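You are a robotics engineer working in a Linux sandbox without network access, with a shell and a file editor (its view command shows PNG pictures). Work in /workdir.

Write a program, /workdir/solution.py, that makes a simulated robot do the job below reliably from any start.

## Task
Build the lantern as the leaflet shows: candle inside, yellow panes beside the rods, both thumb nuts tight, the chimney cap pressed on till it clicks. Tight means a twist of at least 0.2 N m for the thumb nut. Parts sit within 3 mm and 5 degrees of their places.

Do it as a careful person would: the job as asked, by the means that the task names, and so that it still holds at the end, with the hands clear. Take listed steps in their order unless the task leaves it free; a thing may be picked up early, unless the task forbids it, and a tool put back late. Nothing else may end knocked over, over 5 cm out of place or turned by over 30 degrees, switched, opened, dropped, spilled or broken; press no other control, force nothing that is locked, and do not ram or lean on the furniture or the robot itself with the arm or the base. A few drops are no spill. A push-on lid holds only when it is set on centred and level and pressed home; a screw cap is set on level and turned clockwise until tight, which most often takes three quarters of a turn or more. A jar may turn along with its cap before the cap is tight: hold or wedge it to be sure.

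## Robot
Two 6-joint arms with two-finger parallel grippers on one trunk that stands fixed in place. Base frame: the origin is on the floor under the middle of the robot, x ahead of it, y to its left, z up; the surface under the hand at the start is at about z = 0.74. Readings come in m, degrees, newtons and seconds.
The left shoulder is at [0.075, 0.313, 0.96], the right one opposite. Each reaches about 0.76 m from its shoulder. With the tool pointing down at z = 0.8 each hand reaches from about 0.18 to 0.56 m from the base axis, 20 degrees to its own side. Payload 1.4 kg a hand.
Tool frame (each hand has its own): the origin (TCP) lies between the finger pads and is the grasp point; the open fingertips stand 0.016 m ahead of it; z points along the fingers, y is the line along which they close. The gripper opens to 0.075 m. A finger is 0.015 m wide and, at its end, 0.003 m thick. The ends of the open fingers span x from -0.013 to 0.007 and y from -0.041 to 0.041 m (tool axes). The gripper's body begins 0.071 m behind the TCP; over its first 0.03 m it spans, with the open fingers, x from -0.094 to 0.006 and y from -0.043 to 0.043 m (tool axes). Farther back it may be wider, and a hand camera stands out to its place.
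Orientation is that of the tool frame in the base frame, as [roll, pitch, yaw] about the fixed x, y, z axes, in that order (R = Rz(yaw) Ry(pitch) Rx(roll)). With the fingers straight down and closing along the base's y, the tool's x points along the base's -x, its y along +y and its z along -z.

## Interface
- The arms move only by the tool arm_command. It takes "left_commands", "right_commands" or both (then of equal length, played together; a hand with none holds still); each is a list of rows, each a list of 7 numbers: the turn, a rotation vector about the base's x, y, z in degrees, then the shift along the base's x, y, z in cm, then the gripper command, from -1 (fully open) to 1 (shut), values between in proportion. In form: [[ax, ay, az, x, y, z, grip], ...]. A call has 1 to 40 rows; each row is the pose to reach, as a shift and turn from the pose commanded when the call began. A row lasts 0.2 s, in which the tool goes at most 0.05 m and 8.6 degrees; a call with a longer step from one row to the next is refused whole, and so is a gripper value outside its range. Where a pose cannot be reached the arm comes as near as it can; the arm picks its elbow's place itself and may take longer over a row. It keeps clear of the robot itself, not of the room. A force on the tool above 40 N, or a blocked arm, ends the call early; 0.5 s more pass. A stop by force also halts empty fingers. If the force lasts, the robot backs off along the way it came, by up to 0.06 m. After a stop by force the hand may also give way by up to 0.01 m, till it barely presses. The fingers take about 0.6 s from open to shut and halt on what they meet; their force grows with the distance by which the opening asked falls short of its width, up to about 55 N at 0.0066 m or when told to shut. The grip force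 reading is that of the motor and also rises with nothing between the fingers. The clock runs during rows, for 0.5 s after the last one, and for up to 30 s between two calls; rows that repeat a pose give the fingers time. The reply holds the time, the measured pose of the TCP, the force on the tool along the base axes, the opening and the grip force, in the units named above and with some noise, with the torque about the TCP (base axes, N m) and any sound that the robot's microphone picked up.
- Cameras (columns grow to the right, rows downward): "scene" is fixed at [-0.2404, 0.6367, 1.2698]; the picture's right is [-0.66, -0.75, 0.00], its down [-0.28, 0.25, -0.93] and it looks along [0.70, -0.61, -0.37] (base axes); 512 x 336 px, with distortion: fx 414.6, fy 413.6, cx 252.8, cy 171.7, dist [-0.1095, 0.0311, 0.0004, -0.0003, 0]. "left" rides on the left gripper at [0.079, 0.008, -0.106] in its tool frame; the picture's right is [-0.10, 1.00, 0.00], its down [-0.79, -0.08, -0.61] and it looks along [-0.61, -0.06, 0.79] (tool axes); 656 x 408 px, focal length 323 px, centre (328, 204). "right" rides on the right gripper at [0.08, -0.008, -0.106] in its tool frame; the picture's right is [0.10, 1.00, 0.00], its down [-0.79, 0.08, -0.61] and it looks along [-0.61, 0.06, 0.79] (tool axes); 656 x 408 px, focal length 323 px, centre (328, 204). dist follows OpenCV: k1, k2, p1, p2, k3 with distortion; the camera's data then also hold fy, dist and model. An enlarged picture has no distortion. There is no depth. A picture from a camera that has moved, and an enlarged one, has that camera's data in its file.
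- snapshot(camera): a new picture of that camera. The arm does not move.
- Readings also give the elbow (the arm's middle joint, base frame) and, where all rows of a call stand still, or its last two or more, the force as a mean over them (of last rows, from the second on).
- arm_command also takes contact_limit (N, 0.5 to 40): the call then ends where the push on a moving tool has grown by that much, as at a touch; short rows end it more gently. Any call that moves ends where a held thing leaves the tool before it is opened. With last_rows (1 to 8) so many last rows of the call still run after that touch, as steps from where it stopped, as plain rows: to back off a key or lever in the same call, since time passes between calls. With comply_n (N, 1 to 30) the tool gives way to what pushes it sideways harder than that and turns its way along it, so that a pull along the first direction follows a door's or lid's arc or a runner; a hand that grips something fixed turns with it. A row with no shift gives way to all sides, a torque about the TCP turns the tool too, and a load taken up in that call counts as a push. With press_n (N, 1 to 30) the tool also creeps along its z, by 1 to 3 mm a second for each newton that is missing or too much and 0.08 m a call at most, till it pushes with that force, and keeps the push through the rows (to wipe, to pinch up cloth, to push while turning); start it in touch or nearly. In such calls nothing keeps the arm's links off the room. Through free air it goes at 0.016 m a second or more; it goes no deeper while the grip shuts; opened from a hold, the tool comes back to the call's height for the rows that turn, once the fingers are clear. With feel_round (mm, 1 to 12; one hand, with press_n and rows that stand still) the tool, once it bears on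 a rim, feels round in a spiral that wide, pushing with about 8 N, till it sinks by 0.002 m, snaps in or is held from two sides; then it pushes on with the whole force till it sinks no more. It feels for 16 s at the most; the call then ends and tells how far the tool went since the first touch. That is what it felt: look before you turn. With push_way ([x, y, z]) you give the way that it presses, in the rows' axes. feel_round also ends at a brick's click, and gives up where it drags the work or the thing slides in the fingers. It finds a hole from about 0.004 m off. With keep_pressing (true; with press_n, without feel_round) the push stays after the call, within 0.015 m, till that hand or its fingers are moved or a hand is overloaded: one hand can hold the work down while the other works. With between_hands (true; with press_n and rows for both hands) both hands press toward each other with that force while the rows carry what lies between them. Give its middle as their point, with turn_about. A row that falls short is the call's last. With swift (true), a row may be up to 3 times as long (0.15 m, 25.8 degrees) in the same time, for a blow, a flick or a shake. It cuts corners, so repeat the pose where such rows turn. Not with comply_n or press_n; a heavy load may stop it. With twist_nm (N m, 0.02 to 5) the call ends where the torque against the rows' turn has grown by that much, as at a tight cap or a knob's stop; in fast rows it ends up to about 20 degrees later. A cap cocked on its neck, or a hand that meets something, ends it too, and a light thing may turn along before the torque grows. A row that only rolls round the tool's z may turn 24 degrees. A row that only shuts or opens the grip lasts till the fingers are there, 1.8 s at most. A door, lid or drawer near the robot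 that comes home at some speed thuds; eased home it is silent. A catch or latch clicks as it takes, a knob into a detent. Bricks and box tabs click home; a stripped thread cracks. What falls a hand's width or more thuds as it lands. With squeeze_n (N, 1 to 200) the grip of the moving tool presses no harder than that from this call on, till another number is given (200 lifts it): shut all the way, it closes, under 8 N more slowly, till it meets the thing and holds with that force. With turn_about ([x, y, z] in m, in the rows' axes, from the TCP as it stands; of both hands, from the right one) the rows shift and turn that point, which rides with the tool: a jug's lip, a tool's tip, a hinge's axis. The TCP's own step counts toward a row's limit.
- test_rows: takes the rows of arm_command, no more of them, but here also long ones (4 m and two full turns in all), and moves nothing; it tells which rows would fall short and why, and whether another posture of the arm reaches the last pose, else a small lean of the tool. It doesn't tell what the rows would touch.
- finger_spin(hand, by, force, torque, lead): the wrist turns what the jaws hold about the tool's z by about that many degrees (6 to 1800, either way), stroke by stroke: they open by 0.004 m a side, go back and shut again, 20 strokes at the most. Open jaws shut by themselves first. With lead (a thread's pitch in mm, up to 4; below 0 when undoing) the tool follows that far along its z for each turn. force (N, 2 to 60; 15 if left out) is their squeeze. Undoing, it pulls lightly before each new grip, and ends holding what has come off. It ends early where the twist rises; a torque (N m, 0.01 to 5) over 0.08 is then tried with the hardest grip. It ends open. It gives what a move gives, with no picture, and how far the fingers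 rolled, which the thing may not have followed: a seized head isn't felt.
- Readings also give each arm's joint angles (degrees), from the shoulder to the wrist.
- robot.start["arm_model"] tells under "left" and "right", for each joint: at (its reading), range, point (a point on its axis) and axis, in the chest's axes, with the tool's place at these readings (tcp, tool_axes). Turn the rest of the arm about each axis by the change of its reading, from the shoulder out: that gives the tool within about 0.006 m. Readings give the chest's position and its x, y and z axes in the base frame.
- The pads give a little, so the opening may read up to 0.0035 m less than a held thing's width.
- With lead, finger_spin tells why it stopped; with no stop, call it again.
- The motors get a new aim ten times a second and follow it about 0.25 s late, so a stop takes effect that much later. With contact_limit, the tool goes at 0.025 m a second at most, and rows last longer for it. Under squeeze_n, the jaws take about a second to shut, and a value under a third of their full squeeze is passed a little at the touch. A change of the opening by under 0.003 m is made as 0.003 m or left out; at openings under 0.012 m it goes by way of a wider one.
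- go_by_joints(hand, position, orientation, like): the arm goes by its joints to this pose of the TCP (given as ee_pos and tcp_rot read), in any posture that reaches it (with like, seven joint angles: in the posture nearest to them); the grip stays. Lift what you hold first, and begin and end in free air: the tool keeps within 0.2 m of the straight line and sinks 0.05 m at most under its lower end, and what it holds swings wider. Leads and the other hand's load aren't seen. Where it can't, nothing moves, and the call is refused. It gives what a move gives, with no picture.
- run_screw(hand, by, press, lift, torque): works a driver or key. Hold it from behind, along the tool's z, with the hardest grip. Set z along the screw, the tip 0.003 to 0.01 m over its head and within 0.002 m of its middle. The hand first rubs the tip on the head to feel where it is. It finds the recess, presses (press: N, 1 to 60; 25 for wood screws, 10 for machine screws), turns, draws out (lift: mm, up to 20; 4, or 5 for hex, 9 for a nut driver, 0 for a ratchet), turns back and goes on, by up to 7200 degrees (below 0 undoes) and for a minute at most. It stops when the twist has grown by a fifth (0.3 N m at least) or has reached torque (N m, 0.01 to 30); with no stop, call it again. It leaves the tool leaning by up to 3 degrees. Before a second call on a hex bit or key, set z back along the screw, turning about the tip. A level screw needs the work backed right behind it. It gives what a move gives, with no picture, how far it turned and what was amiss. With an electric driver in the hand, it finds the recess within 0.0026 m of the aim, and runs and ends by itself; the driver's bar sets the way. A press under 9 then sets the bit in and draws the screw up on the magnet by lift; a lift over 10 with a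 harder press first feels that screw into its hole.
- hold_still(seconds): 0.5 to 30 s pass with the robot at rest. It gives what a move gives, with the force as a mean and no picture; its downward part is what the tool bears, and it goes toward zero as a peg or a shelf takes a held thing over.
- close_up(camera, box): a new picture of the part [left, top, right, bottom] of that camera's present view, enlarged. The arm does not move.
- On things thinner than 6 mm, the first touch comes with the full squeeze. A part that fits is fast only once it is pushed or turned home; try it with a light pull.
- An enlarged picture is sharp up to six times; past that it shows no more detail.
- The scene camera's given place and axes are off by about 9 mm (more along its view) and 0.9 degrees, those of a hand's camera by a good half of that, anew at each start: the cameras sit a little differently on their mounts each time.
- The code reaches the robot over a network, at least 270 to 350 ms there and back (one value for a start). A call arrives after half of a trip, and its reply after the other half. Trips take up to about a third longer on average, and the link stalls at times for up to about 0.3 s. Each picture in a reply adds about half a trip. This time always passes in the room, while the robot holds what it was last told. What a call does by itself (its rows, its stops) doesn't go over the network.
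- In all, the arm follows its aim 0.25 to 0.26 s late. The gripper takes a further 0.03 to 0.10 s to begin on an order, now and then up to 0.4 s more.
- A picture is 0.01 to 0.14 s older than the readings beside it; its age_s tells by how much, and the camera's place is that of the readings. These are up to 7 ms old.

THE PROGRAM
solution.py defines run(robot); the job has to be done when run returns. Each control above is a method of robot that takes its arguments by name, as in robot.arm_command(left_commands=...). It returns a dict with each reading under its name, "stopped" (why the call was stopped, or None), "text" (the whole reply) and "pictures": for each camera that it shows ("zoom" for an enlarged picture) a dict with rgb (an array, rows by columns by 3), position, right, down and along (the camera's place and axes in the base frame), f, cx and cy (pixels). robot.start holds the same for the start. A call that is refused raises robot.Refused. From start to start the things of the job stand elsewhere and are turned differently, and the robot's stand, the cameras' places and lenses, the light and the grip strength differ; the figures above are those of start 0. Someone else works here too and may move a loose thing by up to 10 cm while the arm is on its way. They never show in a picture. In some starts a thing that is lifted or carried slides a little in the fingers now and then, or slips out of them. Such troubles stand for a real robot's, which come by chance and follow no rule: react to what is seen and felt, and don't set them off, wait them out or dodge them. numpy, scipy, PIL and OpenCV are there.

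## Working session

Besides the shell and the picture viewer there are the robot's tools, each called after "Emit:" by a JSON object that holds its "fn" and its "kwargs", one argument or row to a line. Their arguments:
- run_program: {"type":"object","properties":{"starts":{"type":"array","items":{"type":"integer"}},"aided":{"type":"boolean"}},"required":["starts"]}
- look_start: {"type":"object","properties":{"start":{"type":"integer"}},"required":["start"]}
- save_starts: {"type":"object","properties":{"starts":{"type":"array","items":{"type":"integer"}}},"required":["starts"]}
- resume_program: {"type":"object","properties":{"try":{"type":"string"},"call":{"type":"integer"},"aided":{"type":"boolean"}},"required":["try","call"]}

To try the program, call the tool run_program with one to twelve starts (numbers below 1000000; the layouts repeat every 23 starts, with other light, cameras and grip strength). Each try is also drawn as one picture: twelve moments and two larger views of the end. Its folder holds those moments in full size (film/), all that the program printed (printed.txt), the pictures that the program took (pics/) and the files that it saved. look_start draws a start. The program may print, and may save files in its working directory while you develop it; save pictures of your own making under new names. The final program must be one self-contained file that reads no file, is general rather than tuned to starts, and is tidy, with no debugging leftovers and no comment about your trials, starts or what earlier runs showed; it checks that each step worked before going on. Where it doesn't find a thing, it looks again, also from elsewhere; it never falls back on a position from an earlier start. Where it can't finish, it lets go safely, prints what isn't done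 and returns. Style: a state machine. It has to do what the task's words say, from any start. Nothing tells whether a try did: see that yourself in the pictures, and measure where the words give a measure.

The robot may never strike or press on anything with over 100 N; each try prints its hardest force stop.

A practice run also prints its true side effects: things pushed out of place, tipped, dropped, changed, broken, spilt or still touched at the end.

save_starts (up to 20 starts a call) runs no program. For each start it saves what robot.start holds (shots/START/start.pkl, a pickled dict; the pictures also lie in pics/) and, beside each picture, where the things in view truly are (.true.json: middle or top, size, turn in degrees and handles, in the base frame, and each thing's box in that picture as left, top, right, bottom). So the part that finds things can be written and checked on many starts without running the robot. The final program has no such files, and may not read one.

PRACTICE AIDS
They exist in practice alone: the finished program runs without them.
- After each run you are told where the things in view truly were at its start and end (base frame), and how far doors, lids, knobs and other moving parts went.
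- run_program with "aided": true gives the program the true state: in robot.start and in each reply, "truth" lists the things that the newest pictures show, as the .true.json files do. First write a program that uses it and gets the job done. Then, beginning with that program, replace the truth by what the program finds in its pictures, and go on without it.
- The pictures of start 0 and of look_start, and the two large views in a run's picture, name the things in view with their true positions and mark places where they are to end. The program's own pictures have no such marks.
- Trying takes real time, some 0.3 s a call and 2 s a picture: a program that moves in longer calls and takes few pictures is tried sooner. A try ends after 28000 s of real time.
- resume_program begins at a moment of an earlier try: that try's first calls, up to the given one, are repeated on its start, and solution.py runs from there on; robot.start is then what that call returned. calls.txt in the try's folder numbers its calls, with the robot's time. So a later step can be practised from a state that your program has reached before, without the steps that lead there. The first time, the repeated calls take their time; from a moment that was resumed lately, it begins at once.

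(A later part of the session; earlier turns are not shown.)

```bash
cd /workdir; cat src/75_fitting.py
```

```text
# ---------------------------------------------------------------- fitting parts

TIGHT = 0.32  # N m as read: the twist that is asked for, and the wrist's own friction
FLATTEST = 56  # the tilt at which the camera just clears the table while the fingers take the roof
MEETING = vec(0.44, 0, 0.98)
SPARE_SPOTS = [(0.3, -0.27), (0.3, -0.34), (0.24, -0.22), (0.3, -0.41), (0.43, 0.01), (0.3, 0.34), (0.3, 0.27)]

# Where the parts go on the base (x, y and z in millimetres, and yaw), how high above its place
# a part first meets the lantern, and the tilts of the tool with which it may be put there.
Fitting = namedtuple("Fitting", "places entry tilts hands")
FITTINGS = {
    "candle": Fitting([(0, 0, 24, 0)], 10 * MM, TILTS[:7], "left or right"),
    "post": Fitting([(50 * i, 50 * j, 6, 0) for i, j in QUARTERS], 18 * MM, TILTS[:13], "left"),
    "red pane": Fitting([(0, 50 * j, 24, 0) for j in SIDES], 106 * MM, range(-30, 31, 5), "left"),
    "yellow pane": Fitting([(50 * i, 0, 24, 90) for i in SIDES], 106 * MM, range(-30, 31, 5), "left"),
    "roof": Fitting([(0, 0, 130.3, 0)], 15.7 * MM, TILTS[:9], "right"),
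    "nut": Fitting([(80.1 * i, 0, 134, 0) for i in SIDES], 12 * MM, (0,), "left or right"),
    "cap": Fitting([(0, 0, 184, 0)], 9.5 * MM, TILTS[:3], "left or right")}


def places_of(name):
    return [flat_pose(x * MM, y * MM, z * MM, yaw) for x, y, z, yaw in FITTINGS[name].places]


def stances(thing):
    """The attitudes in which to set a part down: upright, such that a squat part falls upright,
    on its side, and upside down. A stray post is first laid where it is easy to take."""
    found = [(0, 0), (0, 90)]
    if thing.shape is ROOF:
        found = [(yaw_of(thing.pose) - 90 + way, 0) for way in (0, 30, -30)]
    if thing.shape in FASTENERS:
        found = [(0, 0), *((way, 28) for way in (0, 180, 90, -90)), (0, 90), (0, 180)]
    stray = cdist([thing.pose[:2, 3]], SPARE_SPOTS).min() > 20 * MM or 5 < lean_of(thing.pose) < 85
    if thing.shape is POST and stray:
        found.reverse()
    return [turn(Z * way) @ turn(Y * lean) for way, lean in found]


class Fitter(Handler):
    """Puts parts into their places, while the other hand's camera watches."""

    def spare_places(self, thing, turns):
        """Free places for a part, in one after the other of these attitudes: on the table near
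        the robot or, for the roof, on the board."""
        spots = [vec(x, y, TABLE) for x, y in SPARE_SPOTS[::-1 if thing.shape is POST else 1]]
        others, room = self.obstacles(thing), 39 * MM
        if thing.shape is ROOF:
            board = self.named("board")[0]
            spots = [origin(board.pose) + vec(x, y, 10) * MM for x in (50, 80) for y in (0, -50, 50)] + spots
            others, room = self.obstacles(thing, board), 25 * MM
        for R, (x, y, z) in itertools.product(turns, spots):
            R = turn(Z * math.copysign(90, y)) @ R
            T = pose((x, y, z - (thing.shape.corners @ R.T)[:, 2].min()), R)
            if min(gap_between(thing.shape, T, o.shape, o.pose, 0.04) for o in others) > room:
                yield T

    def set_aside(self, thing):
        """Set a part down where it is out of the way and easy to take."""
        if thing.shape in FASTENERS and upside_down(thing.pose):
            return self.turn_over(thing)
        lowers = range(0, 97, 24) if thing.shape is POST else (0,)
        tilts = (*TILTS, FLATTEST) if thing.shape is ROOF else TILTS
        places = self.spare_places(thing, stances(thing))
        plan = thing.shape is not PANE and self.plan(thing, places, self.arms, tilts, lowers=lowers)
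        if not plan:
            thing.lost = thing.parent is None
            if thing.lost and thing.shape is POST and lean_of(thing.pose) > 80:
                self.rake(thing)
            raise Trouble(f"no way to take the {thing.kind.name}")
        self.pick_up(thing, plan)
        self.put_down(plan.arm, plan.end)

    def turn_over(self, thing):
        """Hold a squat part that lies upside down out to the other hand, which sets it down upright."""
        kind, giver = thing.kind, self.nearest_arm(thing.centre)
        taker, side = self.other(giver), 1 if giver is self.right else -1
        meetings = [pose((0.42, 0.05 * side, z), turn(Z * 102 * side) @ turn(Y * 90)) for z in (1, 1.08)]
        plan = self.plan(thing, meetings, [giver], (150, 160, -150, -160), 0, (4,))
        if not plan:
            thing.lost = True
            raise Trouble(f"no way to turn the {kind.name} over")
        self.pick_up(thing, plan)
        self.travel(giver, plan.end @ plan.grip, exact=True)
        crosswise = [G for G in grips(kind, (0,))[0][1] if abs(G[:3, 1] @ plan.grip[:3, 1]) < 0.1]
        grip = max(crosswise, key=lambda G: taker.room(backed(thing.pose @ G, kind)))
        self.pick_up(thing, Plan(taker, grip, None))
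        self.park(giver)
        self.put_away(taker)

    def offers(self, taker, pane, target):
        """The usual grips on a pane, as plans; with a target, only those that can bring it there."""
        kind, fitting = pane.kind, FITTINGS[pane.kind.name]
        for cost, alike in grips(kind, fitting.tilts):
            end, lift = None, fitting.entry + LIFT / 2
            if target is not None:
                there = [*self.obstacles(pane), Blocker(PANE, target, 0)]
                costs = [self.strain(taker, kind, target @ G, narrow_for(kind), there, lift) for G in alike]
                cost, end = cost + min(costs), target @ alike[np.argmin(costs)]
            if cost < math.inf:
                yield from ((cost, Plan(taker, G, None if end is None else end @ inverse(G))) for G in alike)

    def meeting(self, giver, offers):
        """Where to hold a pane out, its pose in that hand (either end up), and the offer to take there."""
        pane, taker, choices = giver.held, self.other(giver), []
        for pitch, yaw, face in itertools.product((0, -25, -50), range(0, 360, 15), (90, -90)):
            R = turn(-Y * pitch) @ turn(Z * yaw) @ turn(X * face)
            T = pose(MEETING - R @ PANE.middle, R) @ inverse(pane.local)
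            if giver.room(T) > 5:
                for local, (cost, plan) in itertools.product((pane.local, pane.local @ end_for_end(PANE)), offers):
                    room = min(giver.room(T), taker.room(backed(T @ local @ plan.grip, pane.kind)))
                    if room > 5:
                        choices.append((cost + 60 / room, T, local, plan))
        for _, T, local, plan in sorted(choices, key=lambda choice: choice[0]):
            P, obstacles = T @ local @ plan.grip, [*self.obstacles(pane), Blocker(giver.shape, T, 15 * MM)]
            if (self.elbow_room(taker, taker.joints(P), giver.joints(T)) > 0.01
                    and self.strain(taker, pane.kind, P, wide_for(pane.kind), obstacles) < math.inf):
                return T, local, plan
        raise Trouble(f"no way to pass the {pane.kind.name} to the {taker.hand} hand")

    def pass_over(self, giver, target=None):
        """Hold a pane out to the other hand, which looks at it and takes it by one end; gives its plan."""
        pane, taker = giver.held, self.other(giver)
        T, pane.local, plan = self.meeting(giver, list(self.offers(taker, pane, target)))
        say("meeting", T, T @ pane.local @ plan.grip, giver.joints(T).round().tolist(), taker.joints(T @ pane.local @ plan.grip).round().tolist())  #DBG
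        self.park(taker)
        self.travel(giver, T, exact=True)
        points = apply(pane.pose, PANE.corners)
        self.travel(taker, self.vantage(taker, [pane], points, 0.26, 45, beside=[T]), ask_way=False)
        if not self.refresh(taker, pane, 9 * sliding(giver)):
            raise Trouble(f"the {pane.kind.name} is not seen in the fingers")
        self.pick_up(pane, plan, 0)
        self.park(giver)
        return plan

    def put_away(self, arm):
        """Set the held part down, in whatever grip it is: in its slot, on a spare place or, failing
        that, just as it hangs under the hand."""
        thing = arm.held
        with suppress(Trouble):
            self.park(self.other(arm))
        if thing.shape is PANE and thing.slot is not None and self.put_back(arm):
            return
        hanging = [FINGERS_DOWN @ thing.local[:3, :3]]
        for turns, heights in ((stances(thing), (0, 4)), (hanging, (0, 4, 8))):
            for height, T, spin in itertools.product(heights, self.spare_places(thing, turns), range(0, 360, 30)):
                T = rise(turned(T, turn(Z * spin), apply(T, thing.shape.middle)), height * MM)
                tool = T @ inverse(thing.local)
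                if (self.strain(arm, thing.kind, tool, arm.opening, self.obstacles(thing)) < 9
                        and self.route(arm, rise(tool, LIFT / 2))):
                    self.put_down(arm, T)
                    thing.lost |= turns is hanging
                    return
        raise Trouble(f"no room to put the {thing.kind.name} down")

    def put_back(self, arm):
        """Stand the held part in its slot in the rack again; tells if there was a way to."""
        thing = arm.held
        tool = max((self.rack.pose @ thing.slot @ flat_pose(0, 0, 0, yaw) @ inverse(thing.local)
                    for yaw in (0, 180)), key=arm.room)
        if arm.room(tool) < 0 or not self.route(arm, rise(tool, LIFT)):
            return False
        self.travel(arm, rise(tool, LIFT), exact=True)
        arm.move(tool, 4 * MM)
        thing.parent, thing.local = self.rack, thing.slot
        self.let_go(thing.kind, arm)
        return True

    def put_down(self, arm, T):
        thing = arm.held
        tool = T @ inverse(thing.local)
        self.travel(arm, rise(tool, LIFT / 2), exact=True)
        arm.move(rise(tool, -4 * MM), 4 * MM)
        T = shifted(T, level(origin(thing.pose) - origin(T)))
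        ground = apply(T, thing.shape.corners)[:, 2].min() if thing.shape is ROOF else TABLE
        thing.put(T if lean_of(T) > 45 else flat_pose(*T[:2, 3], ground, yaw_of(T)))
        thing.lost = thing.shape in FASTENERS and lean_of(T) > 45
        self.let_go(thing.kind, arm)

    def shove(self, thing, way, arms):
        """Slide a thing along a way, or along its first half; or else clear that way first."""
        in_the_way = self.sweeps(thing, way)
        if in_the_way:
            if in_the_way[0].kind.name not in FITTINGS:
                raise Trouble(f"the {in_the_way[0].kind.name} is in the way")
            return self.set_aside(in_the_way[0])
        for part in (way, way[:len(way) // 2 + 1]):
            plans = self.plan_slide(thing, part, arms)
            if plans:
                return self.slide(thing, part, plans)
        raise Trouble(f"no way to take hold of the {thing.kind.name}")

    def holding(self, arm, place, height):
        """The tool's pose that has the held part so high over its place."""
        return rise(self.base.pose @ place, height) @ inverse(arm.held.local)

    def offset(self, thing, place):
        """Where a part is from its place."""
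        return origin(thing.pose) - origin(self.base.pose @ place)

    def engaged(self, thing, place):
        """Whether a part has gone into its place, if not yet all the way."""
        offset, entry = self.offset(thing, place), FITTINGS[thing.kind.name].entry
        return length(level(offset)) < 4 * MM and offset[2] < entry - 3.5 * MM and lean_of(thing.pose) < 4

    def watching(self, arm, place, T):
        """A pose from which the other hand sees the held part from the side, the tool being at T."""
        thing, watcher = arm.held, self.other(arm)
        points = apply(T @ thing.local, thing.shape.skin)
        points = points[points[:, 2] < points[:, 2].min() + 30 * MM]
        if thing.shape is ROOF:
            points = np.vstack([points, points - Z * 0.1])
        handy = heading(self.base.centre - ROOTS[watcher.hand])
        azimuth = handy + np.clip(wrap(heading(T[:3, 1]) - handy, 180), -30, 30)
        return self.vantage(watcher, [thing], points, 0.27, 36, azimuth, beside=[T, self.holding(arm, place, 0)])

    def stand_by(self, arm, place):
        """Bring the held part over its place, and the other hand to where it sees it."""
        watcher, thing = self.other(arm), arm.held
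        if self.engaged(thing, place):
            return self.travel(watcher, self.watching(arm, place, arm.pose), ask_way=False)
        T = self.holding(arm, place, FITTINGS[thing.kind.name].entry + 14 * MM)
        sag = sag_room(arm, T)
        view = self.watching(arm, place, rise(T, sag))
        self.travel(watcher, view)
        self.travel(arm, rise(T, sag), sag=sag)
        self.travel(watcher, view, ask_way=False)

    def observe(self, arm, thing, place, doubts):
        """Where both cameras show a part that is at or over its place; None if they don't."""
        viewers, pictures, shape = (self.other(arm), arm), [], thing.shape
        points = np.vstack([apply(thing.pose, shape.corners), apply(self.base.pose, BASE.corners)])
        for viewer in viewers:
            pictures.append(self.look(viewer, points, 2.5))
            self.anchor(viewer, pictures[-1], thing)
        if min(picture.slack for picture in pictures) > 1 * MM:
            self.base.lost = True
            raise Trouble("the base is not where it was")
        for viewer, picture in zip(viewers, pictures):
            picture.blockers = self.blockers(viewer, [thing])
        T, height, fits = thing.pose, self.offset(thing, place)[2], []
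        if shape is PANE and self.engaged(thing, place) and height < 15 * MM:
            T, doubts = rise(self.base.pose @ place, height), IN_GROOVES
        for doubt in doubts:
            starts = [locate(picture, shape, T, doubt, 0.8).pose for picture in pictures]
            fits.append(fit_edges(pictures, shape, T, doubt, starts, (6, 4, 3)))
            if fits[-1].share > 0.8:
                break
        fit = max(fits, key=lambda fit: fit.share)
        if shape is POST:
            fit = fit_edges(pictures, shape, lengthwise(pictures, shape, fit.pose), doubts[0], reaches=(3, 3))
        note(f"observe {thing.kind.name}", pictures, shape, fit, step_between(T, fit.pose), against_truth(self, thing, fit.pose), Quiet((T, doubts)))  #DBG
        if fit.share < 0.62:
            return None
        return wick_up(pictures, fit.pose) if shape is CANDLE and not arm.held else fit.pose

    def measure(self, arm, place):
        """Find how the held part truly lies in the fingers, between which it may have slid."""
        thing = arm.held
        T = self.observe(arm, thing, place, [spread(1.5 * MM, 1) + sliding(arm) * much for much in (1, 16)])
        if T is None:
            raise Trouble(f"the {thing.kind.name} is not seen in the fingers")
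        thing.put(T, arm)

    def lift_clear(self, arm, place):
        """If the held part touches its place, raise it off."""
        offset = self.offset(arm.held, place)
        short = FITTINGS[arm.held.kind.name].entry + 7.5 * MM - offset[2]
        if short > 5 * MM and length(level(offset)) < 20 * MM:
            arm.move(rise(arm.pose, short), 5 * MM)

    def poise(self, arm, place):
        """Bring the held part to rest exactly over its place; tells if nothing hindered that."""
        height = FITTINGS[arm.held.kind.name].entry + 4.5 * MM
        self.lift_clear(arm, place)
        for _ in range(3):
            arm.settle(arm.line(self.holding(arm, place, height), 6 * MM), Arm.GENTLY)
            miss = length(level(self.offset(arm.held, place)))
            say("poised", self.offset(arm.held, place) * 1e3 - Z * height * 1e3)  #DBG
            if miss < 0.7 * MM:
                break
        return miss < 3 * MM

    def feel_in(self, arm, place):
        """If the held part rests on the rim of its place, slide it round in a spiral till it sinks in."""
        thing, entry = arm.held, FITTINGS[arm.held.kind.name].entry
        T, pressed = self.holding(arm, place, entry - 1 * MM), arm.aimed
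        for turns in np.arange(0, 6, 0.1).reshape(3, -1):
            if self.engaged(thing, place) or self.offset(thing, place)[2] < entry - 5 * MM:
                break
            spiral = [shifted(T, toward(360 * k) * (1.5 + 0.85 * k) * MM) for k in turns]
            arm.play([arm.joints(P) for P in spiral], -3 * Z, origin(thing.local))
            say("circled", self.offset(thing, place) * 1e3)  #DBG
        if not near(arm.aimed, pressed, 1 * MM, 1):
            arm.move(pressed, 3 * MM)

    def seat(self, arm, place):
        """Lower the held part into its place till it is seen there, or felt to stop right there."""
        thing, entry = arm.held, FITTINGS[arm.held.kind.name].entry
        before, beyond = math.inf, 5 * MM
        for attempt in range(8):
            self.measure(arm, place)
            height = self.offset(thing, place)[2]
            if not self.engaged(thing, place):
                room = self.gap([(arm.shape, np.eye(4))], self.holding(arm, place, 0), self.obstacles(thing))
                if thing.shape in FASTENERS and room < -1 * MM:
                    raise Trouble(f"the {thing.kind.name} has tipped in the fingers")
                if self.poise(arm, place):
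                    arm.move(self.holding(arm, place, entry - 10 * MM), 2.5 * MM)
                    if thing.shape is NUT or attempt > 1:
                        self.feel_in(arm, place)
            elif thing.shape in FASTENERS or height < 1.5 * MM or before - 0.6 * MM < height < 3 * MM:
                return
            else:
                arm.move(self.holding(arm, place, -beyond), 6 * MM)
                before, beyond = height, beyond + 4 * MM
                say("pushed", self.offset(thing, place) * 1e3, (arm.q - arm.goal).round(2).tolist())  #DBG
                if abs(self.offset(thing, place)[2]) < 1.2 * MM:
                    return
            say("lowered", self.offset(thing, place) * 1e3, (arm.q - arm.goal).round(2).tolist())  #DBG
        raise Trouble(f"the {thing.kind.name} does not go home")

    def hand_over(self, arm):
        """Count the held part as sitting on the lantern, to be looked at anew once it is fast."""
        thing, arm.held = arm.held, None
        thing.put(thing.pose, self.base)
        thing.fast, thing.lost, self.base.lost = False, True, True

    def stroke(self, arm, place):
        """Joint angles, a degree apart, by which the hand can turn a nut clockwise."""
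        nut, G = rise(self.base.pose @ place, 1.5 * MM), grips(KINDS["nut"], (0,))[0][1][0]
        joints = [arm.joints(nut @ flat_pose(0, 0, 0, -yaw) @ G) for yaw in range(720)]
        runs = [list(run) for possible, run in itertools.groupby(joints, lambda q: joint_room(q) > 4) if possible]
        runs = sorted((run for run in runs if len(run) >= 45), key=len, reverse=True)
        if not runs:
            raise Trouble(f"the {arm.hand} arm has no room to turn the nut")
        run = min(runs, key=lambda run: min(abs(q[5] - arm.q[5]) for q in run) // 5)
        return run[max(0, len(run) - 169) // 2:][:169]

    def regrasp(self, arm, stroke, squeeze):
        """Open the fingers, go back to the start of a stroke and shut them on the nut again."""
        here = np.argmin([abs(q[5] - arm.q[5]) for q in stroke])
        arm.goal = arm.q
        arm.set_fingers(wide_for(KINDS["nut"]))
        arm.settle(stroke[:here + 1:21][::-1], Arm.GENTLY, swift=True)
        arm.shut(squeeze)
        if not arm.grips(KINDS["nut"]):
            raise Trouble("the fingers missed the nut")

    def screw_down(self, arm, nut, place):
        """Run the nut down in quick strokes and make its last turn in short steps, till the
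        wrist has felt it tight in two fresh grips."""
        stroke, felt_tight = self.stroke(arm, place), 0
        free_turns = min(self.offset(nut, place)[2], THREAD) / PITCH - 0.6
        for _ in range(int(free_turns * 360 / len(stroke))):
            self.regrasp(arm, stroke, nut.kind.squeeze)
            arm.twist(stroke[::14], swift=True)
            say("stroke", arm.moment[2], arm.opening)  #DBG
        for _ in range(1400 // len(stroke)):
            self.regrasp(arm, stroke, 200)
            step = 3 if felt_tight else 7
            for k in range(step, len(stroke), 3 * step):
                torque = arm.twist(stroke[k:k + 3 * step:step])
                if "nutlog" in CONFIG: self.look(arm)  #DBG
                say("step", k, torque, arm.opening, arm.pose, (arm.q - arm.goal).round(2).tolist(), [(t["centre"], t["yaw"]) for t in truth("nut") + truth("lantern base") if "nutlog" in CONFIG and length(np.subtract(t["centre"], origin(arm.pose))) < 0.13])  #DBG
                if torque > TIGHT:
                    break
            felt_tight = felt_tight + 1 if torque > TIGHT else 0
            if felt_tight == 2:
                return
        raise Trouble("the nut does not get tight")

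    def press_home(self, arm, cap):
        """Set the fingertips on the cap's shoulder and press harder and harder till it snaps on."""
        headings = heading(-arm.pose[:3, 0]) + np.arange(-90, 91, 10)
        T = max((pose(origin(cap.pose) + Z * 38 * MM, tool_axes(yaw)) for yaw in headings), key=arm.room)
        self.let_go(cap.kind, arm)
        arm.busy_with, arm.grip = cap.kind, arm.grip_for(26 * MM)
        arm.settle(arm.line(T, 8 * MM), Arm.GENTLY, squeeze_n=200)
        with suppress(Trouble):
            for force in range(3, 42, 3):
                sunk = T[2, 3] - arm.pose[2, 3]
                if arm.clicked or sunk > 20 * MM:
                    break
                arm.play([arm.joints(rise(T, -sunk))] * 3, -Z * force)
                say("press", force, (origin(arm.pose) - origin(T)) * 1e3, arm.heard, DEV["robot"].last[arm.hand + "_force"], arm.opening * 1e3)  #DBG
        if not arm.clicked:
            raise Trouble("the cap does not click")

    def settled(self, thing, T, place):
        """Take a part that is seen at T as fitted, if that is its place; tells if it is."""
        thing.put(T)
        thing.fitted = thing.fast and self.engaged(thing, place) and length(self.offset(thing, place)) < 3.2 * MM
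        if thing.fitted:
            x, y, _ = apply(inverse(self.base.pose), origin(T))
            exact = flat_pose(x, y, place[2, 3], yaw_of(T) - yaw_of(self.base.pose))
            thing.parent, thing.local = self.base, exact if thing.shape is ROOF else place
        return thing.fitted

    def release(self, arm, place):
        """Let go of a part that is home, and see that it stays there."""
        thing, home = arm.held, self.base.pose @ place
        thing.put(home)
        self.let_go(thing.kind, arm)
        T = self.observe(arm, thing, place, [spread(1.5 * MM, 1), spread(8 * MM, 5)])
        thing.lost = T is None
        if T is None or not self.settled(thing, T, place):
            raise Trouble(f"the {thing.kind.name} did not stay in its place")

    def open_places(self, name):
        taken = [origin(thing.local) for thing in self.named(name) if thing.fitted]
        return [T for T in places_of(name) if all(length(origin(T) - spot) > 20 * MM for spot in taken)]

    def loose(self, name):
        return [thing for thing in self.named(name) if not thing.fitted]
```

```bash
cd /workdir; cat src/80_job.py src/55_arm.py
```

```text
# ---------------------------------------------------------------- the job

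WORK_SPOT, RACK_NEAR = (0.285, -0.015, 87), 0.44
PATIENCE = 50  # steps in which no part gets fitted


class Job(Fitter):
    """The state machine: each state does one step and names the next."""

    def __init__(self, robot):
        super().__init__(robot)
        self.part = self.place = self.way = self.rack_home = None
        self.things.append(Thing(KINDS["base"], np.eye(4), self.calibration))
        self.surveyed, self.steps, self.most_fitted, self.strays = False, 0, 0, []
        self.troubles = Trouble, robot.Refused, np.linalg.LinAlgError

    def work(self, state):
        while state != "done":
            if checkpoint(self, state): break  #DBG
            self.steps += 1
            try:
                state = getattr(self, state)() if self.steps < PATIENCE else self.give_up()
            except self.troubles as trouble:
                say("TROUBLE", state, trouble)  #DBG
                print(f"{state}: {trouble}")
                state, self.setbacks = "recover", self.setbacks + 1

    def survey(self):
        """Learn how the arms and cameras truly sit, by looking at the fingers and at the base."""
        for arm in self.arms:
            self.see_fingers(arm)
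        self.park(self.left)
        self.find_base()
        for arm in (self.right, self.left):
            seen = [self.view_base(arm, *view) for view in ((0, 50), (-40, 45), (40, 55), (0, 72))]
            self.park(arm)
            if sum(seen) < 3:
                raise Trouble("the base is not seen well")
        self.surveyed, self.base.lost = True, False
        return "find"

    def find(self):
        """Look for all that has not been found yet, or has been lost."""
        if self.base.lost:
            return "review"
        if not self.named("rack"):
            self.stock_rack()
        if self.rack.lost:
            self.rack.put(self.find_fixture(self.left, self.rack.kind, self.frame(self.rack)[1], self.rack))
            self.rack.lost = False
        self.strays += [thing for thing in self.things if thing.lost]
        self.things = [thing for thing in self.things if not thing.lost]
        for thing in self.strays[:]:
            if self.trace(thing):
                self.strays.remove(thing)
                self.things.append(thing)
        for name in ("roof", "board"):
            if not self.named(name):
                self.things.append(Thing(KINDS[name], self.find_fixture(self.right, KINDS[name], KINDS[name].shape)))
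        missing = [name for name, fitting in FITTINGS.items() for _ in fitting.places[len(self.named(name)):]]
        if missing:
            self.find_small(missing, self.strays)
        self.strays = []
        return "insert" if self.part and self.part.parent in self.arms else "choose"

    def review(self):
        """See anew where the base stands, and the roof, which a nut may drag within its play."""
        free = [arm for arm in self.arms if not arm.held]
        self.calibration.place_base(self.base.pose, 4 * MM, 2.5)
        self.base.lost = not all([self.view_base(arm, 0, 40) for arm in free])
        if self.base.lost:
            self.find_base()
        elif len(free) == 2 and not self.open_places("roof"):
            roof, place = self.named("roof")[0], places_of("roof")[0]
            T = self.observe(self.right, roof, place, [spread(1 * MM, 0.5)])
            if T is not None and length(origin(T) - origin(self.base.pose @ place)) < 2.5 * MM:
                self.settled(roof, T, place)
        return "find"

    def trace(self, thing):
        """Whether a lost part is seen at its place on the base, or back in the rack."""
        thing.lost = False
        for place in self.open_places(thing.kind.name):
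            if length(level(self.offset(thing, place))) < 25 * MM:
                T = self.seen_at(thing.kind, self.base.pose @ place)
                if T is not None:
                    self.settled(thing, T, place)
                    return True
        if thing.slot is not None and self.seen_at(thing.kind, self.rack.pose @ thing.slot) is not None:
            thing.parent, thing.local = self.rack, thing.slot
            return True
        return False

    def stock_rack(self):
        """Find the rack, and tell its panes apart by their colour."""
        posts = [pose(vec(x, -66, 10) * MM) for x in RACK_ROW]
        panes = [flat_pose(x * MM, 40 * MM, 10 * MM, 90) for x in RACK_ROW]
        full = Shape().add(RACK, np.eye(4))
        for slot in posts:
            full.add(POST, slot)
        rack = Thing(KINDS["rack"], self.find_fixture(self.left, KINDS["rack"], full))
        picture = self.look(self.left)
        strip = [(x * MM, 0, z * MM) for x in range(-35, 36, 5) for z in (85, 90, 95)]
        panes.sort(key=lambda slot: picture.redness(apply(rack.pose @ slot, strip)))
        say("redness", [round(picture.redness(apply(rack.pose @ slot, strip)), 2) for slot in panes], [slot[0, 3] for slot in panes])  #DBG
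        self.things.append(rack)
        for name, slot in zip(["post"] * 4 + ["yellow pane"] * 2 + ["red pane"] * 2, posts + panes):
            self.things.append(Thing(KINDS[name], slot, rack))
            self.things[-1].slot = slot

    def recover(self):
        """After trouble, let go of all but a large part that is on its way to the lantern; if the
        troubles go on, let go of that too, so as to take it afresh."""
        for arm in sorted(self.arms, key=lambda arm: arm.held is not None):
            thing = arm.held
            in_turn = thing and thing is self.part
            keep = in_turn and self.way and thing.shape not in FASTENERS and (self.setbacks % 6 or self.way.end is None)
            if thing and arm.grips(thing.kind) and (keep or not (in_turn and self.engaged(thing, self.place))):
                if in_turn:
                    self.lift_clear(arm, self.place)
                if not keep:
                    self.put_away(arm)
            elif arm.busy_with:
                if thing:
                    thing.put(thing.pose)
                    thing.lost = True
                self.let_go(arm.busy_with, arm)
        return "find" if self.surveyed else "survey"

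    def way_to_work(self):
        """Poses that take the base back toward the robot, then sideways and round to the work spot."""
        (x, y, _), yaw = origin(self.base.pose), yaw_of(self.base.pose)
        askew = wrap(WORK_SPOT[2] - yaw, 180)
        change = vec(WORK_SPOT[0] - x, WORK_SPOT[1] - y, askew - np.clip(askew, -10, 10))
        count = int(np.abs(change * (1, 1, 2 * MM)).sum() / 0.035) + 2
        return [flat_pose(x + change[0] * (1 - (1 - s) ** 2), y + change[1] * s ** 2, TABLE, yaw + change[2] * s ** 2)
                for s in np.linspace(0, 1, count)]

    def draw_base(self):
        self.way = None
        self.shove(self.base, self.way_to_work(), self.arms)
        return "find"

    def choose(self):
        """Name the next step of the leaflet."""
        name = next((name for name in FITTINGS if self.open_places(name)), None)
        fitted = sum(thing.fitted for thing in self.things)
        if fitted > self.most_fitted:
            self.most_fitted, self.steps, self.setbacks = fitted, 0, 0
        leeway = 3 if fitted else 1
        if self.loose("roof") and not near(self.base.pose, self.way_to_work()[-1], 12 * MM * leeway, 6 * leeway):
            return "draw_base"
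        if name in ("roof", None) and self.rack_home is not None:
            return "return_rack"
        if name is None:
            return "withdraw"
        fitting = FITTINGS[name]
        arms = [arm for arm in self.arms if arm.hand in fitting.hands]
        fallen_first = KINDS[name].shape is PANE and self.setbacks < 4  # it may lean on the other
        self.part, self.place = min(itertools.product(self.loose(name), self.open_places(name)), key=lambda pair: (
            not self.engaged(*pair), (lean_of(pair[0].pose) > 10) != fallen_first, pair[0].centre[0],
            -length(apply(self.base.pose, origin(pair[1])) - ROOTS[arms[-1].hand])))
        if name == "post" and self.part.parent is None:
            arms = self.arms
        self.adopt(self.plan(self.part, [self.base.pose @ self.place], arms, fitting.tilts, fitting.entry + LIFT / 2))
        if self.way is None and self.part.shape is PANE and self.part.local is not self.part.slot:
            self.way = self.plan_rim(self.part)
        if self.part.parent is self.rack:
            too_far = self.rack.pose[0, 3] - RACK_NEAR
            if too_far > 15 * MM and len(self.loose("post")) < 2 or too_far > -15 * MM and self.way is None:
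                return "draw_rack"
        return "fetch" if self.way else "regrip"

    def adopt(self, way):
        """Go by a plan, whose end tells which way round the part takes its place."""
        self.way = way
        if way and way.end is not None:
            self.place = inverse(self.base.pose) @ way.end

    def draw_rack(self):
        x, y, _ = origin(self.rack.pose)
        if self.rack_home is None:
            self.rack_home = self.rack.pose
        yaw = np.clip(yaw_of(self.rack.pose), -20, 15)
        self.move_rack(flat_pose(min(RACK_NEAR, x - 20 * MM), max(y, 0.22), TABLE, yaw))
        return "find"

    def return_rack(self):
        if self.rack_home is not None:
            self.move_rack(self.rack_home)
            if near(self.rack.pose, self.rack_home, 15 * MM, 12):
                self.rack_home = None
        return "find"

    def move_rack(self, T):
        self.way = None
        count = int(length(origin(T) - origin(self.rack.pose)) / 0.03) + 2
        self.shove(self.rack, [between(self.rack.pose, T, s) for s in np.linspace(0, 1, count)], [self.left])

    def regrip(self):
        self.set_aside(self.part)
        return "find"

    def fetch(self):
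        lift = 2 * LIFT if self.way.end is None else 0 if self.engaged(self.part, self.place) else LIFT
        self.pick_up(self.part, self.way, lift)
        return "insert"

    def pass_on(self):
        """Pass a pane that is held anyhow from hand to hand, till the left one holds it as usual."""
        giver = self.part.parent
        self.adopt(self.pass_over(giver, self.base.pose @ self.place if giver is self.right else None))
        return "insert"

    def insert(self):
        if self.way.end is None:
            return "pass_on"
        arm = self.part.parent
        self.stand_by(arm, self.place)
        self.seat(arm, self.place)
        return {"nut": "tighten", "cap": "press"}.get(self.part.kind.name, "leave")

    def tighten(self):
        arm = self.part.parent
        self.park(self.other(arm))
        self.hand_over(arm)
        self.screw_down(arm, self.part, self.place)
        self.part.fast = True
        self.let_go(self.part.kind, arm)
        return "find"

    def press(self):
        arm = self.part.parent
        self.park(self.other(arm))
        self.hand_over(arm)
        self.press_home(arm, self.part)
        self.part.fast = True
        self.let_go(self.part.kind, arm)
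        return "find"

    def leave(self):
        self.release(self.part.parent, self.place)
        return "choose"

    def withdraw(self):
        for arm in self.arms:
            self.park(arm)
        return "done"

    def give_up(self):
        """Put down what the hands hold, tidy up and tell what is not done."""
        self.way = None
        for step in (self.recover, self.return_rack, self.recover, self.withdraw):
            try:
                step()
            except self.troubles as trouble:
                print(f"give_up: {trouble}")
        undone = [f"fit {name}" for name in FITTINGS for _ in self.open_places(name)]
        if self.rack_home is not None:
            undone.append("put the rack back")
        print("Not done:", ", ".join(undone or ["draw the hands back"]))
        return "done"


def run(robot):
    Job(robot).work("survey")
# ---------------------------------------------------------------- the arms


class Trouble(Exception):
    """A step went wrong in a way that another attempt may put right."""


Lens = namedtuple("Lens", "size f centre")


def read_tool(reply, hand):
    R = Rotation.from_euler("xyz", reply[f"{hand}_tcp_rot"], degrees=True).as_matrix()
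    return pose(reply[f"{hand}_ee_pos"], R)


def read_camera(data):
    axes = np.column_stack([data["right"], data["down"], data["along"]])
    return pose(data["position"], Rotation.from_matrix(axes).as_matrix())


class Arm:
    """One arm. Its joints are springs with friction: forces are made by aiming past the wanted
    angles, and a fading shake frees the joints where the tool has to stand exactly."""

    SHAKE = vec(1, 1, -1, 1, 1, 1)
    FADE = (1, -0.85, 0.7, -0.6, 0.5, -0.4, 0.3, -0.2, 0.1, 0)
    FRICTION = vec(0.15, 0.6, 0.2, 0.2, 0.1, 0.1)
    GENTLY = 0.5
    OPEN = 75 * MM

    def __init__(self, robot, hand, calibration):
        self.robot, self.hand, self.calibration = robot, hand, calibration
        self.held, self.busy_with, self.grip, self.heard = None, None, -1.0, ""
        data = robot.start["pictures"][hand]
        self.lens = Lens(vec(*np.shape(data["rgb"])[1::-1]), data["f"], vec(data["cx"], data["cy"]))
        self.read(robot.start)
        self.take_stock()

    def read(self, reply):
        self.q = backward(self.hand, read_tool(reply, self.hand))
        self.opening, self.moment = reply[f"{self.hand}_opening"], reply[f"{self.hand}_moment"]
        self.heard += reply["text"].partition("heard:")[2]

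    def take_stock(self):
        """Go on from the measured pose."""
        self.goal, self.commanded = self.q, forward(self.hand, self.q)

    @property
    def pose(self):
        return self.calibration.tool(self.hand, self.q)

    @property
    def aimed(self):
        """The pose that the tool was last sent to."""
        return self.calibration.tool(self.hand, self.goal)

    @property
    def camera(self):
        return self.calibration.camera(self.hand, self.q)

    @property
    def shape(self):
        return hand_shape(self.opening, True)

    @property
    def clicked(self):
        """Whether a catch has been heard to take since the hand last took hold of something."""
        return "snap" in self.heard or "click" in self.heard

    def joints(self, T):
        return self.calibration.joints(self.hand, T)

    def room(self, T):
        return joint_room(self.joints(T))

    def aim(self, q, push=(0, 0, 0), at=(0, 0, 0)):
        """The pose to command so that at the angles q the tool bears its load and pushes."""
        torques = joint_torques(self.hand, q, push, at)
        if self.held:
            centre = apply(self.held.local, self.held.shape.middle)
            torques += joint_torques(self.hand, q, Z * self.held.kind.weight, centre)
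        return forward(self.hand, np.clip(q + torques / JOINT_SPRING, JOINT_LOW, JOINT_HIGH))

    def row(self, aim, start):
        rotation = turn_of(aim[:3, :3] @ start[:3, :3].T)
        return [float(v) for v in (*rotation, *100 * (origin(aim) - origin(start)), self.grip)]

    def play(self, joints, push=(0, 0, 0), at=(0, 0, 0), **options):
        self.goal = joints[-1]
        return send({self: [self.aim(q, push, at) for q in joints]}, **options)

    def line(self, T, stride, start=None):
        """Joint angles along a straight line, a stride apart."""
        start = self.aimed if start is None else start
        step = step_between(start, T)
        count = int(max(length(step[:3]), length(step[3:]) * 4 * MM) / stride) + 1
        return [self.joints(between(start, T, (k + 1) / count)) for k in range(count)]

    def move(self, T, stride=15 * MM, **options):
        """Go straight to a pose, leading each joint by what its friction would hold it back."""
        joints = self.line(T, stride)
        lead = self.FRICTION * np.clip((joints[-1] - self.q) / 0.5, -1, 1)
        self.play([q + lead for q in joints], **options)
        self.goal = joints[-1]

    def settle(self, lead_in, size=1.0, **options):
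        """Go along the joint angles and come to rest exactly on the last; for free air only."""
        q = lead_in[-1]
        self.play([*lead_in, *(q + size * f * self.SHAKE for f in self.FADE)], **options)
        miss = self.q - q
        trust = np.clip(np.abs(miss).max() / 0.3 - 0.3, 0.2, 1)
        self.commanded = forward(self.hand, backward(self.hand, self.commanded) + trust * miss)
        return length(origin(self.pose) - origin(self.aimed))

    def twist(self, joints, **options):
        """Turn what is gripped along the joint angles, bearing lightly on it; gives the torque felt."""
        self.play(joints, -2 * Z, **options)
        return self.moment[2]

    def grips(self, kind):
        """Whether the fingers are shut on something as thick as this kind of thing."""
        return self.grip > 0.99 and max(kind.width - 4, kind.width / 2) < self.opening / MM < kind.width + 3

    def grip_for(self, opening):
        return float(np.clip(1 - 2 * opening / self.OPEN, -1, 1))

    def set_fingers(self, opening, **options):
        self.grip = self.grip_for(opening)
        self.play([self.goal], **options)

    def shut(self, squeeze):
        self.set_fingers(0, squeeze_n=squeeze)
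        self.play([self.goal] * 2)


def send(moves, **options):
    """Command each arm's list of poses, all arms together; gives the last reply."""
    arms, longest = list(moves), vec(0.045, 7.5) * (3 if options.get("swift") else 1)
    stages = [[arm.commanded for arm in arms]]
    for aims in zip(*moves.values()):
        pairs = list(zip(stages[-1], aims))
        steps = np.array([step_between(*pair) for pair in pairs]).reshape(-1, 2, 3)
        count = int((np.linalg.norm(steps, axis=2) / longest).max()) + 1
        stages += [[between(*pair, (k + 1) / count) for pair in pairs] for k in range(count)]
    while len(stages) > 1:
        rows = np.array([[arm.row(aim, arm.commanded) for arm, aim in zip(arms, aims)]
                         for aims in stages[1:41]])
        count = int((np.linalg.norm(rows[:, :, :3], axis=2).max(1) < 175).cumprod().sum())
        commands = {f"{arm.hand}_commands": rows[:count, k].tolist() for k, arm in enumerate(arms)}
        reply, stages = arms[0].robot.arm_command(**commands, **options), stages[count:]
        stopped = reply["stopped"] or next((key for key in reply if "out of reach" in key), None)
        for arm, aim in zip(arms, stages[0]):
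            arm.commanded = aim
            arm.read(reply)
            if stopped:
                arm.take_stock()
        if stopped:
            raise Trouble(stopped)
    return reply
```

```bash
cd /workdir; ls runs/070_start359 runs/071_start359 | head -40; sed -n 295,405p runs/070_start359/calls.txt | cut -c1-200
```

```text
runs/070_start359:
calls.txt
film
film.png
pics
printed.txt
solution.py

runs/071_start359:
calls.txt
ck
dbg
film
film.png
pics
printed.txt
replies.txt
solution.py
trace.txt
295 664.2 s arm_command
296 669.1 s arm_command
297 670.8 s arm_command
298 671.1 s close_up
299 673.7 s close_up
300 678.2 s arm_command
301 678.6 s close_up
302 681.2 s close_up
303 690.7 s arm_command
304 694.4 s arm_command
305 697.5 s arm_command
306 700.6 s arm_command
307 702.8 s arm_command
308 703.2 s close_up
309 705.6 s close_up
310 710.1 s arm_command
311 714.3 s arm_command
312 718.0 s arm_command
313 718.4 s close_up
314 719.0 s close_up
315 723.4 s arm_command
316 725.0 s arm_command
317 728.6 s arm_command
318 731.2 s arm_command
319 734.0 s arm_command
320 737.6 s arm_command
321 740.1 s arm_command
322 750.1 s arm_command
323 754.9 s arm_command
324 757.9 s arm_command
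325 759.1 s arm_command
326 760.7 s arm_command
327 762.8 s arm_command
328 771.3 s arm_command
329 774.5 s arm_command
330 774.9 s close_up
331 779.0 s arm_command
332 780.7 s arm_command
333 782.0 s arm_command
334 784.6 s arm_command
335 788.9 s arm_command
336 794.3 s arm_command
337 794.7 s close_up
338 797.3 s close_up
339 803.4 s arm_command
340 805.6 s arm_command
341 806.0 s close_up
342 810.8 s arm_command
343 811.1 s snapshot
344 815.4 s arm_command
345 815.7 s snapshot
346 820.3 s arm_command
347 820.7 s close_up
348 827.8 s arm_command
349 833.1 s arm_command
350 833.5 s close_up
351 835.9 s close_up
352 840.5 s arm_command
353 843.6 s arm_command
354 846.7 s arm_command
355 848.8 s arm_command
356 849.2 s close_up
357 851.8 s close_up
358 856.6 s arm_command
359 858.0 s arm_command
360 859.6 s arm_command
361 861.7 s arm_command
362 862.0 s close_up
363 864.8 s close_up
364 874.7 s arm_command
365 875.0 s close_up
366 881.6 s arm_command
367 881.9 s close_up
368 887.1 s arm_command
369 888.2 s arm_command
370 889.5 s arm_command
371 894.4 s arm_command
372 896.0 s arm_command
373 897.3 s arm_command
374 899.5 s arm_command
375 901.4 s arm_command
376 903.2 s arm_command
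377 905.2 s arm_command
378 907.0 s arm_command
379 908.9 s arm_command
380 910.7 s arm_command
381 913.0 s arm_command
382 915.3 s arm_command
383 917.5 s arm_command
384 919.9 s arm_command
385 921.3 s arm_command
386 922.9 s arm_command
387 924.6 s arm_command
388 927.9 s arm_command
389 931.1 s arm_command
390 931.5 s close_up
391 937.3 s arm_command
392 937.7 s close_up
393 941.7 s arm_command
394 943.4 s arm_command
395 944.7 s arm_command
396 947.4 s arm_command
397 950.1 s arm_command
398 956.1 s arm_command
399 956.5 s close_up
400 957.1 s close_up
401 961.4 s arm_command
402 964.6 s arm_command
403 966.7 s arm_command
404 967.0 s close_up
405 967.6 s close_up
```

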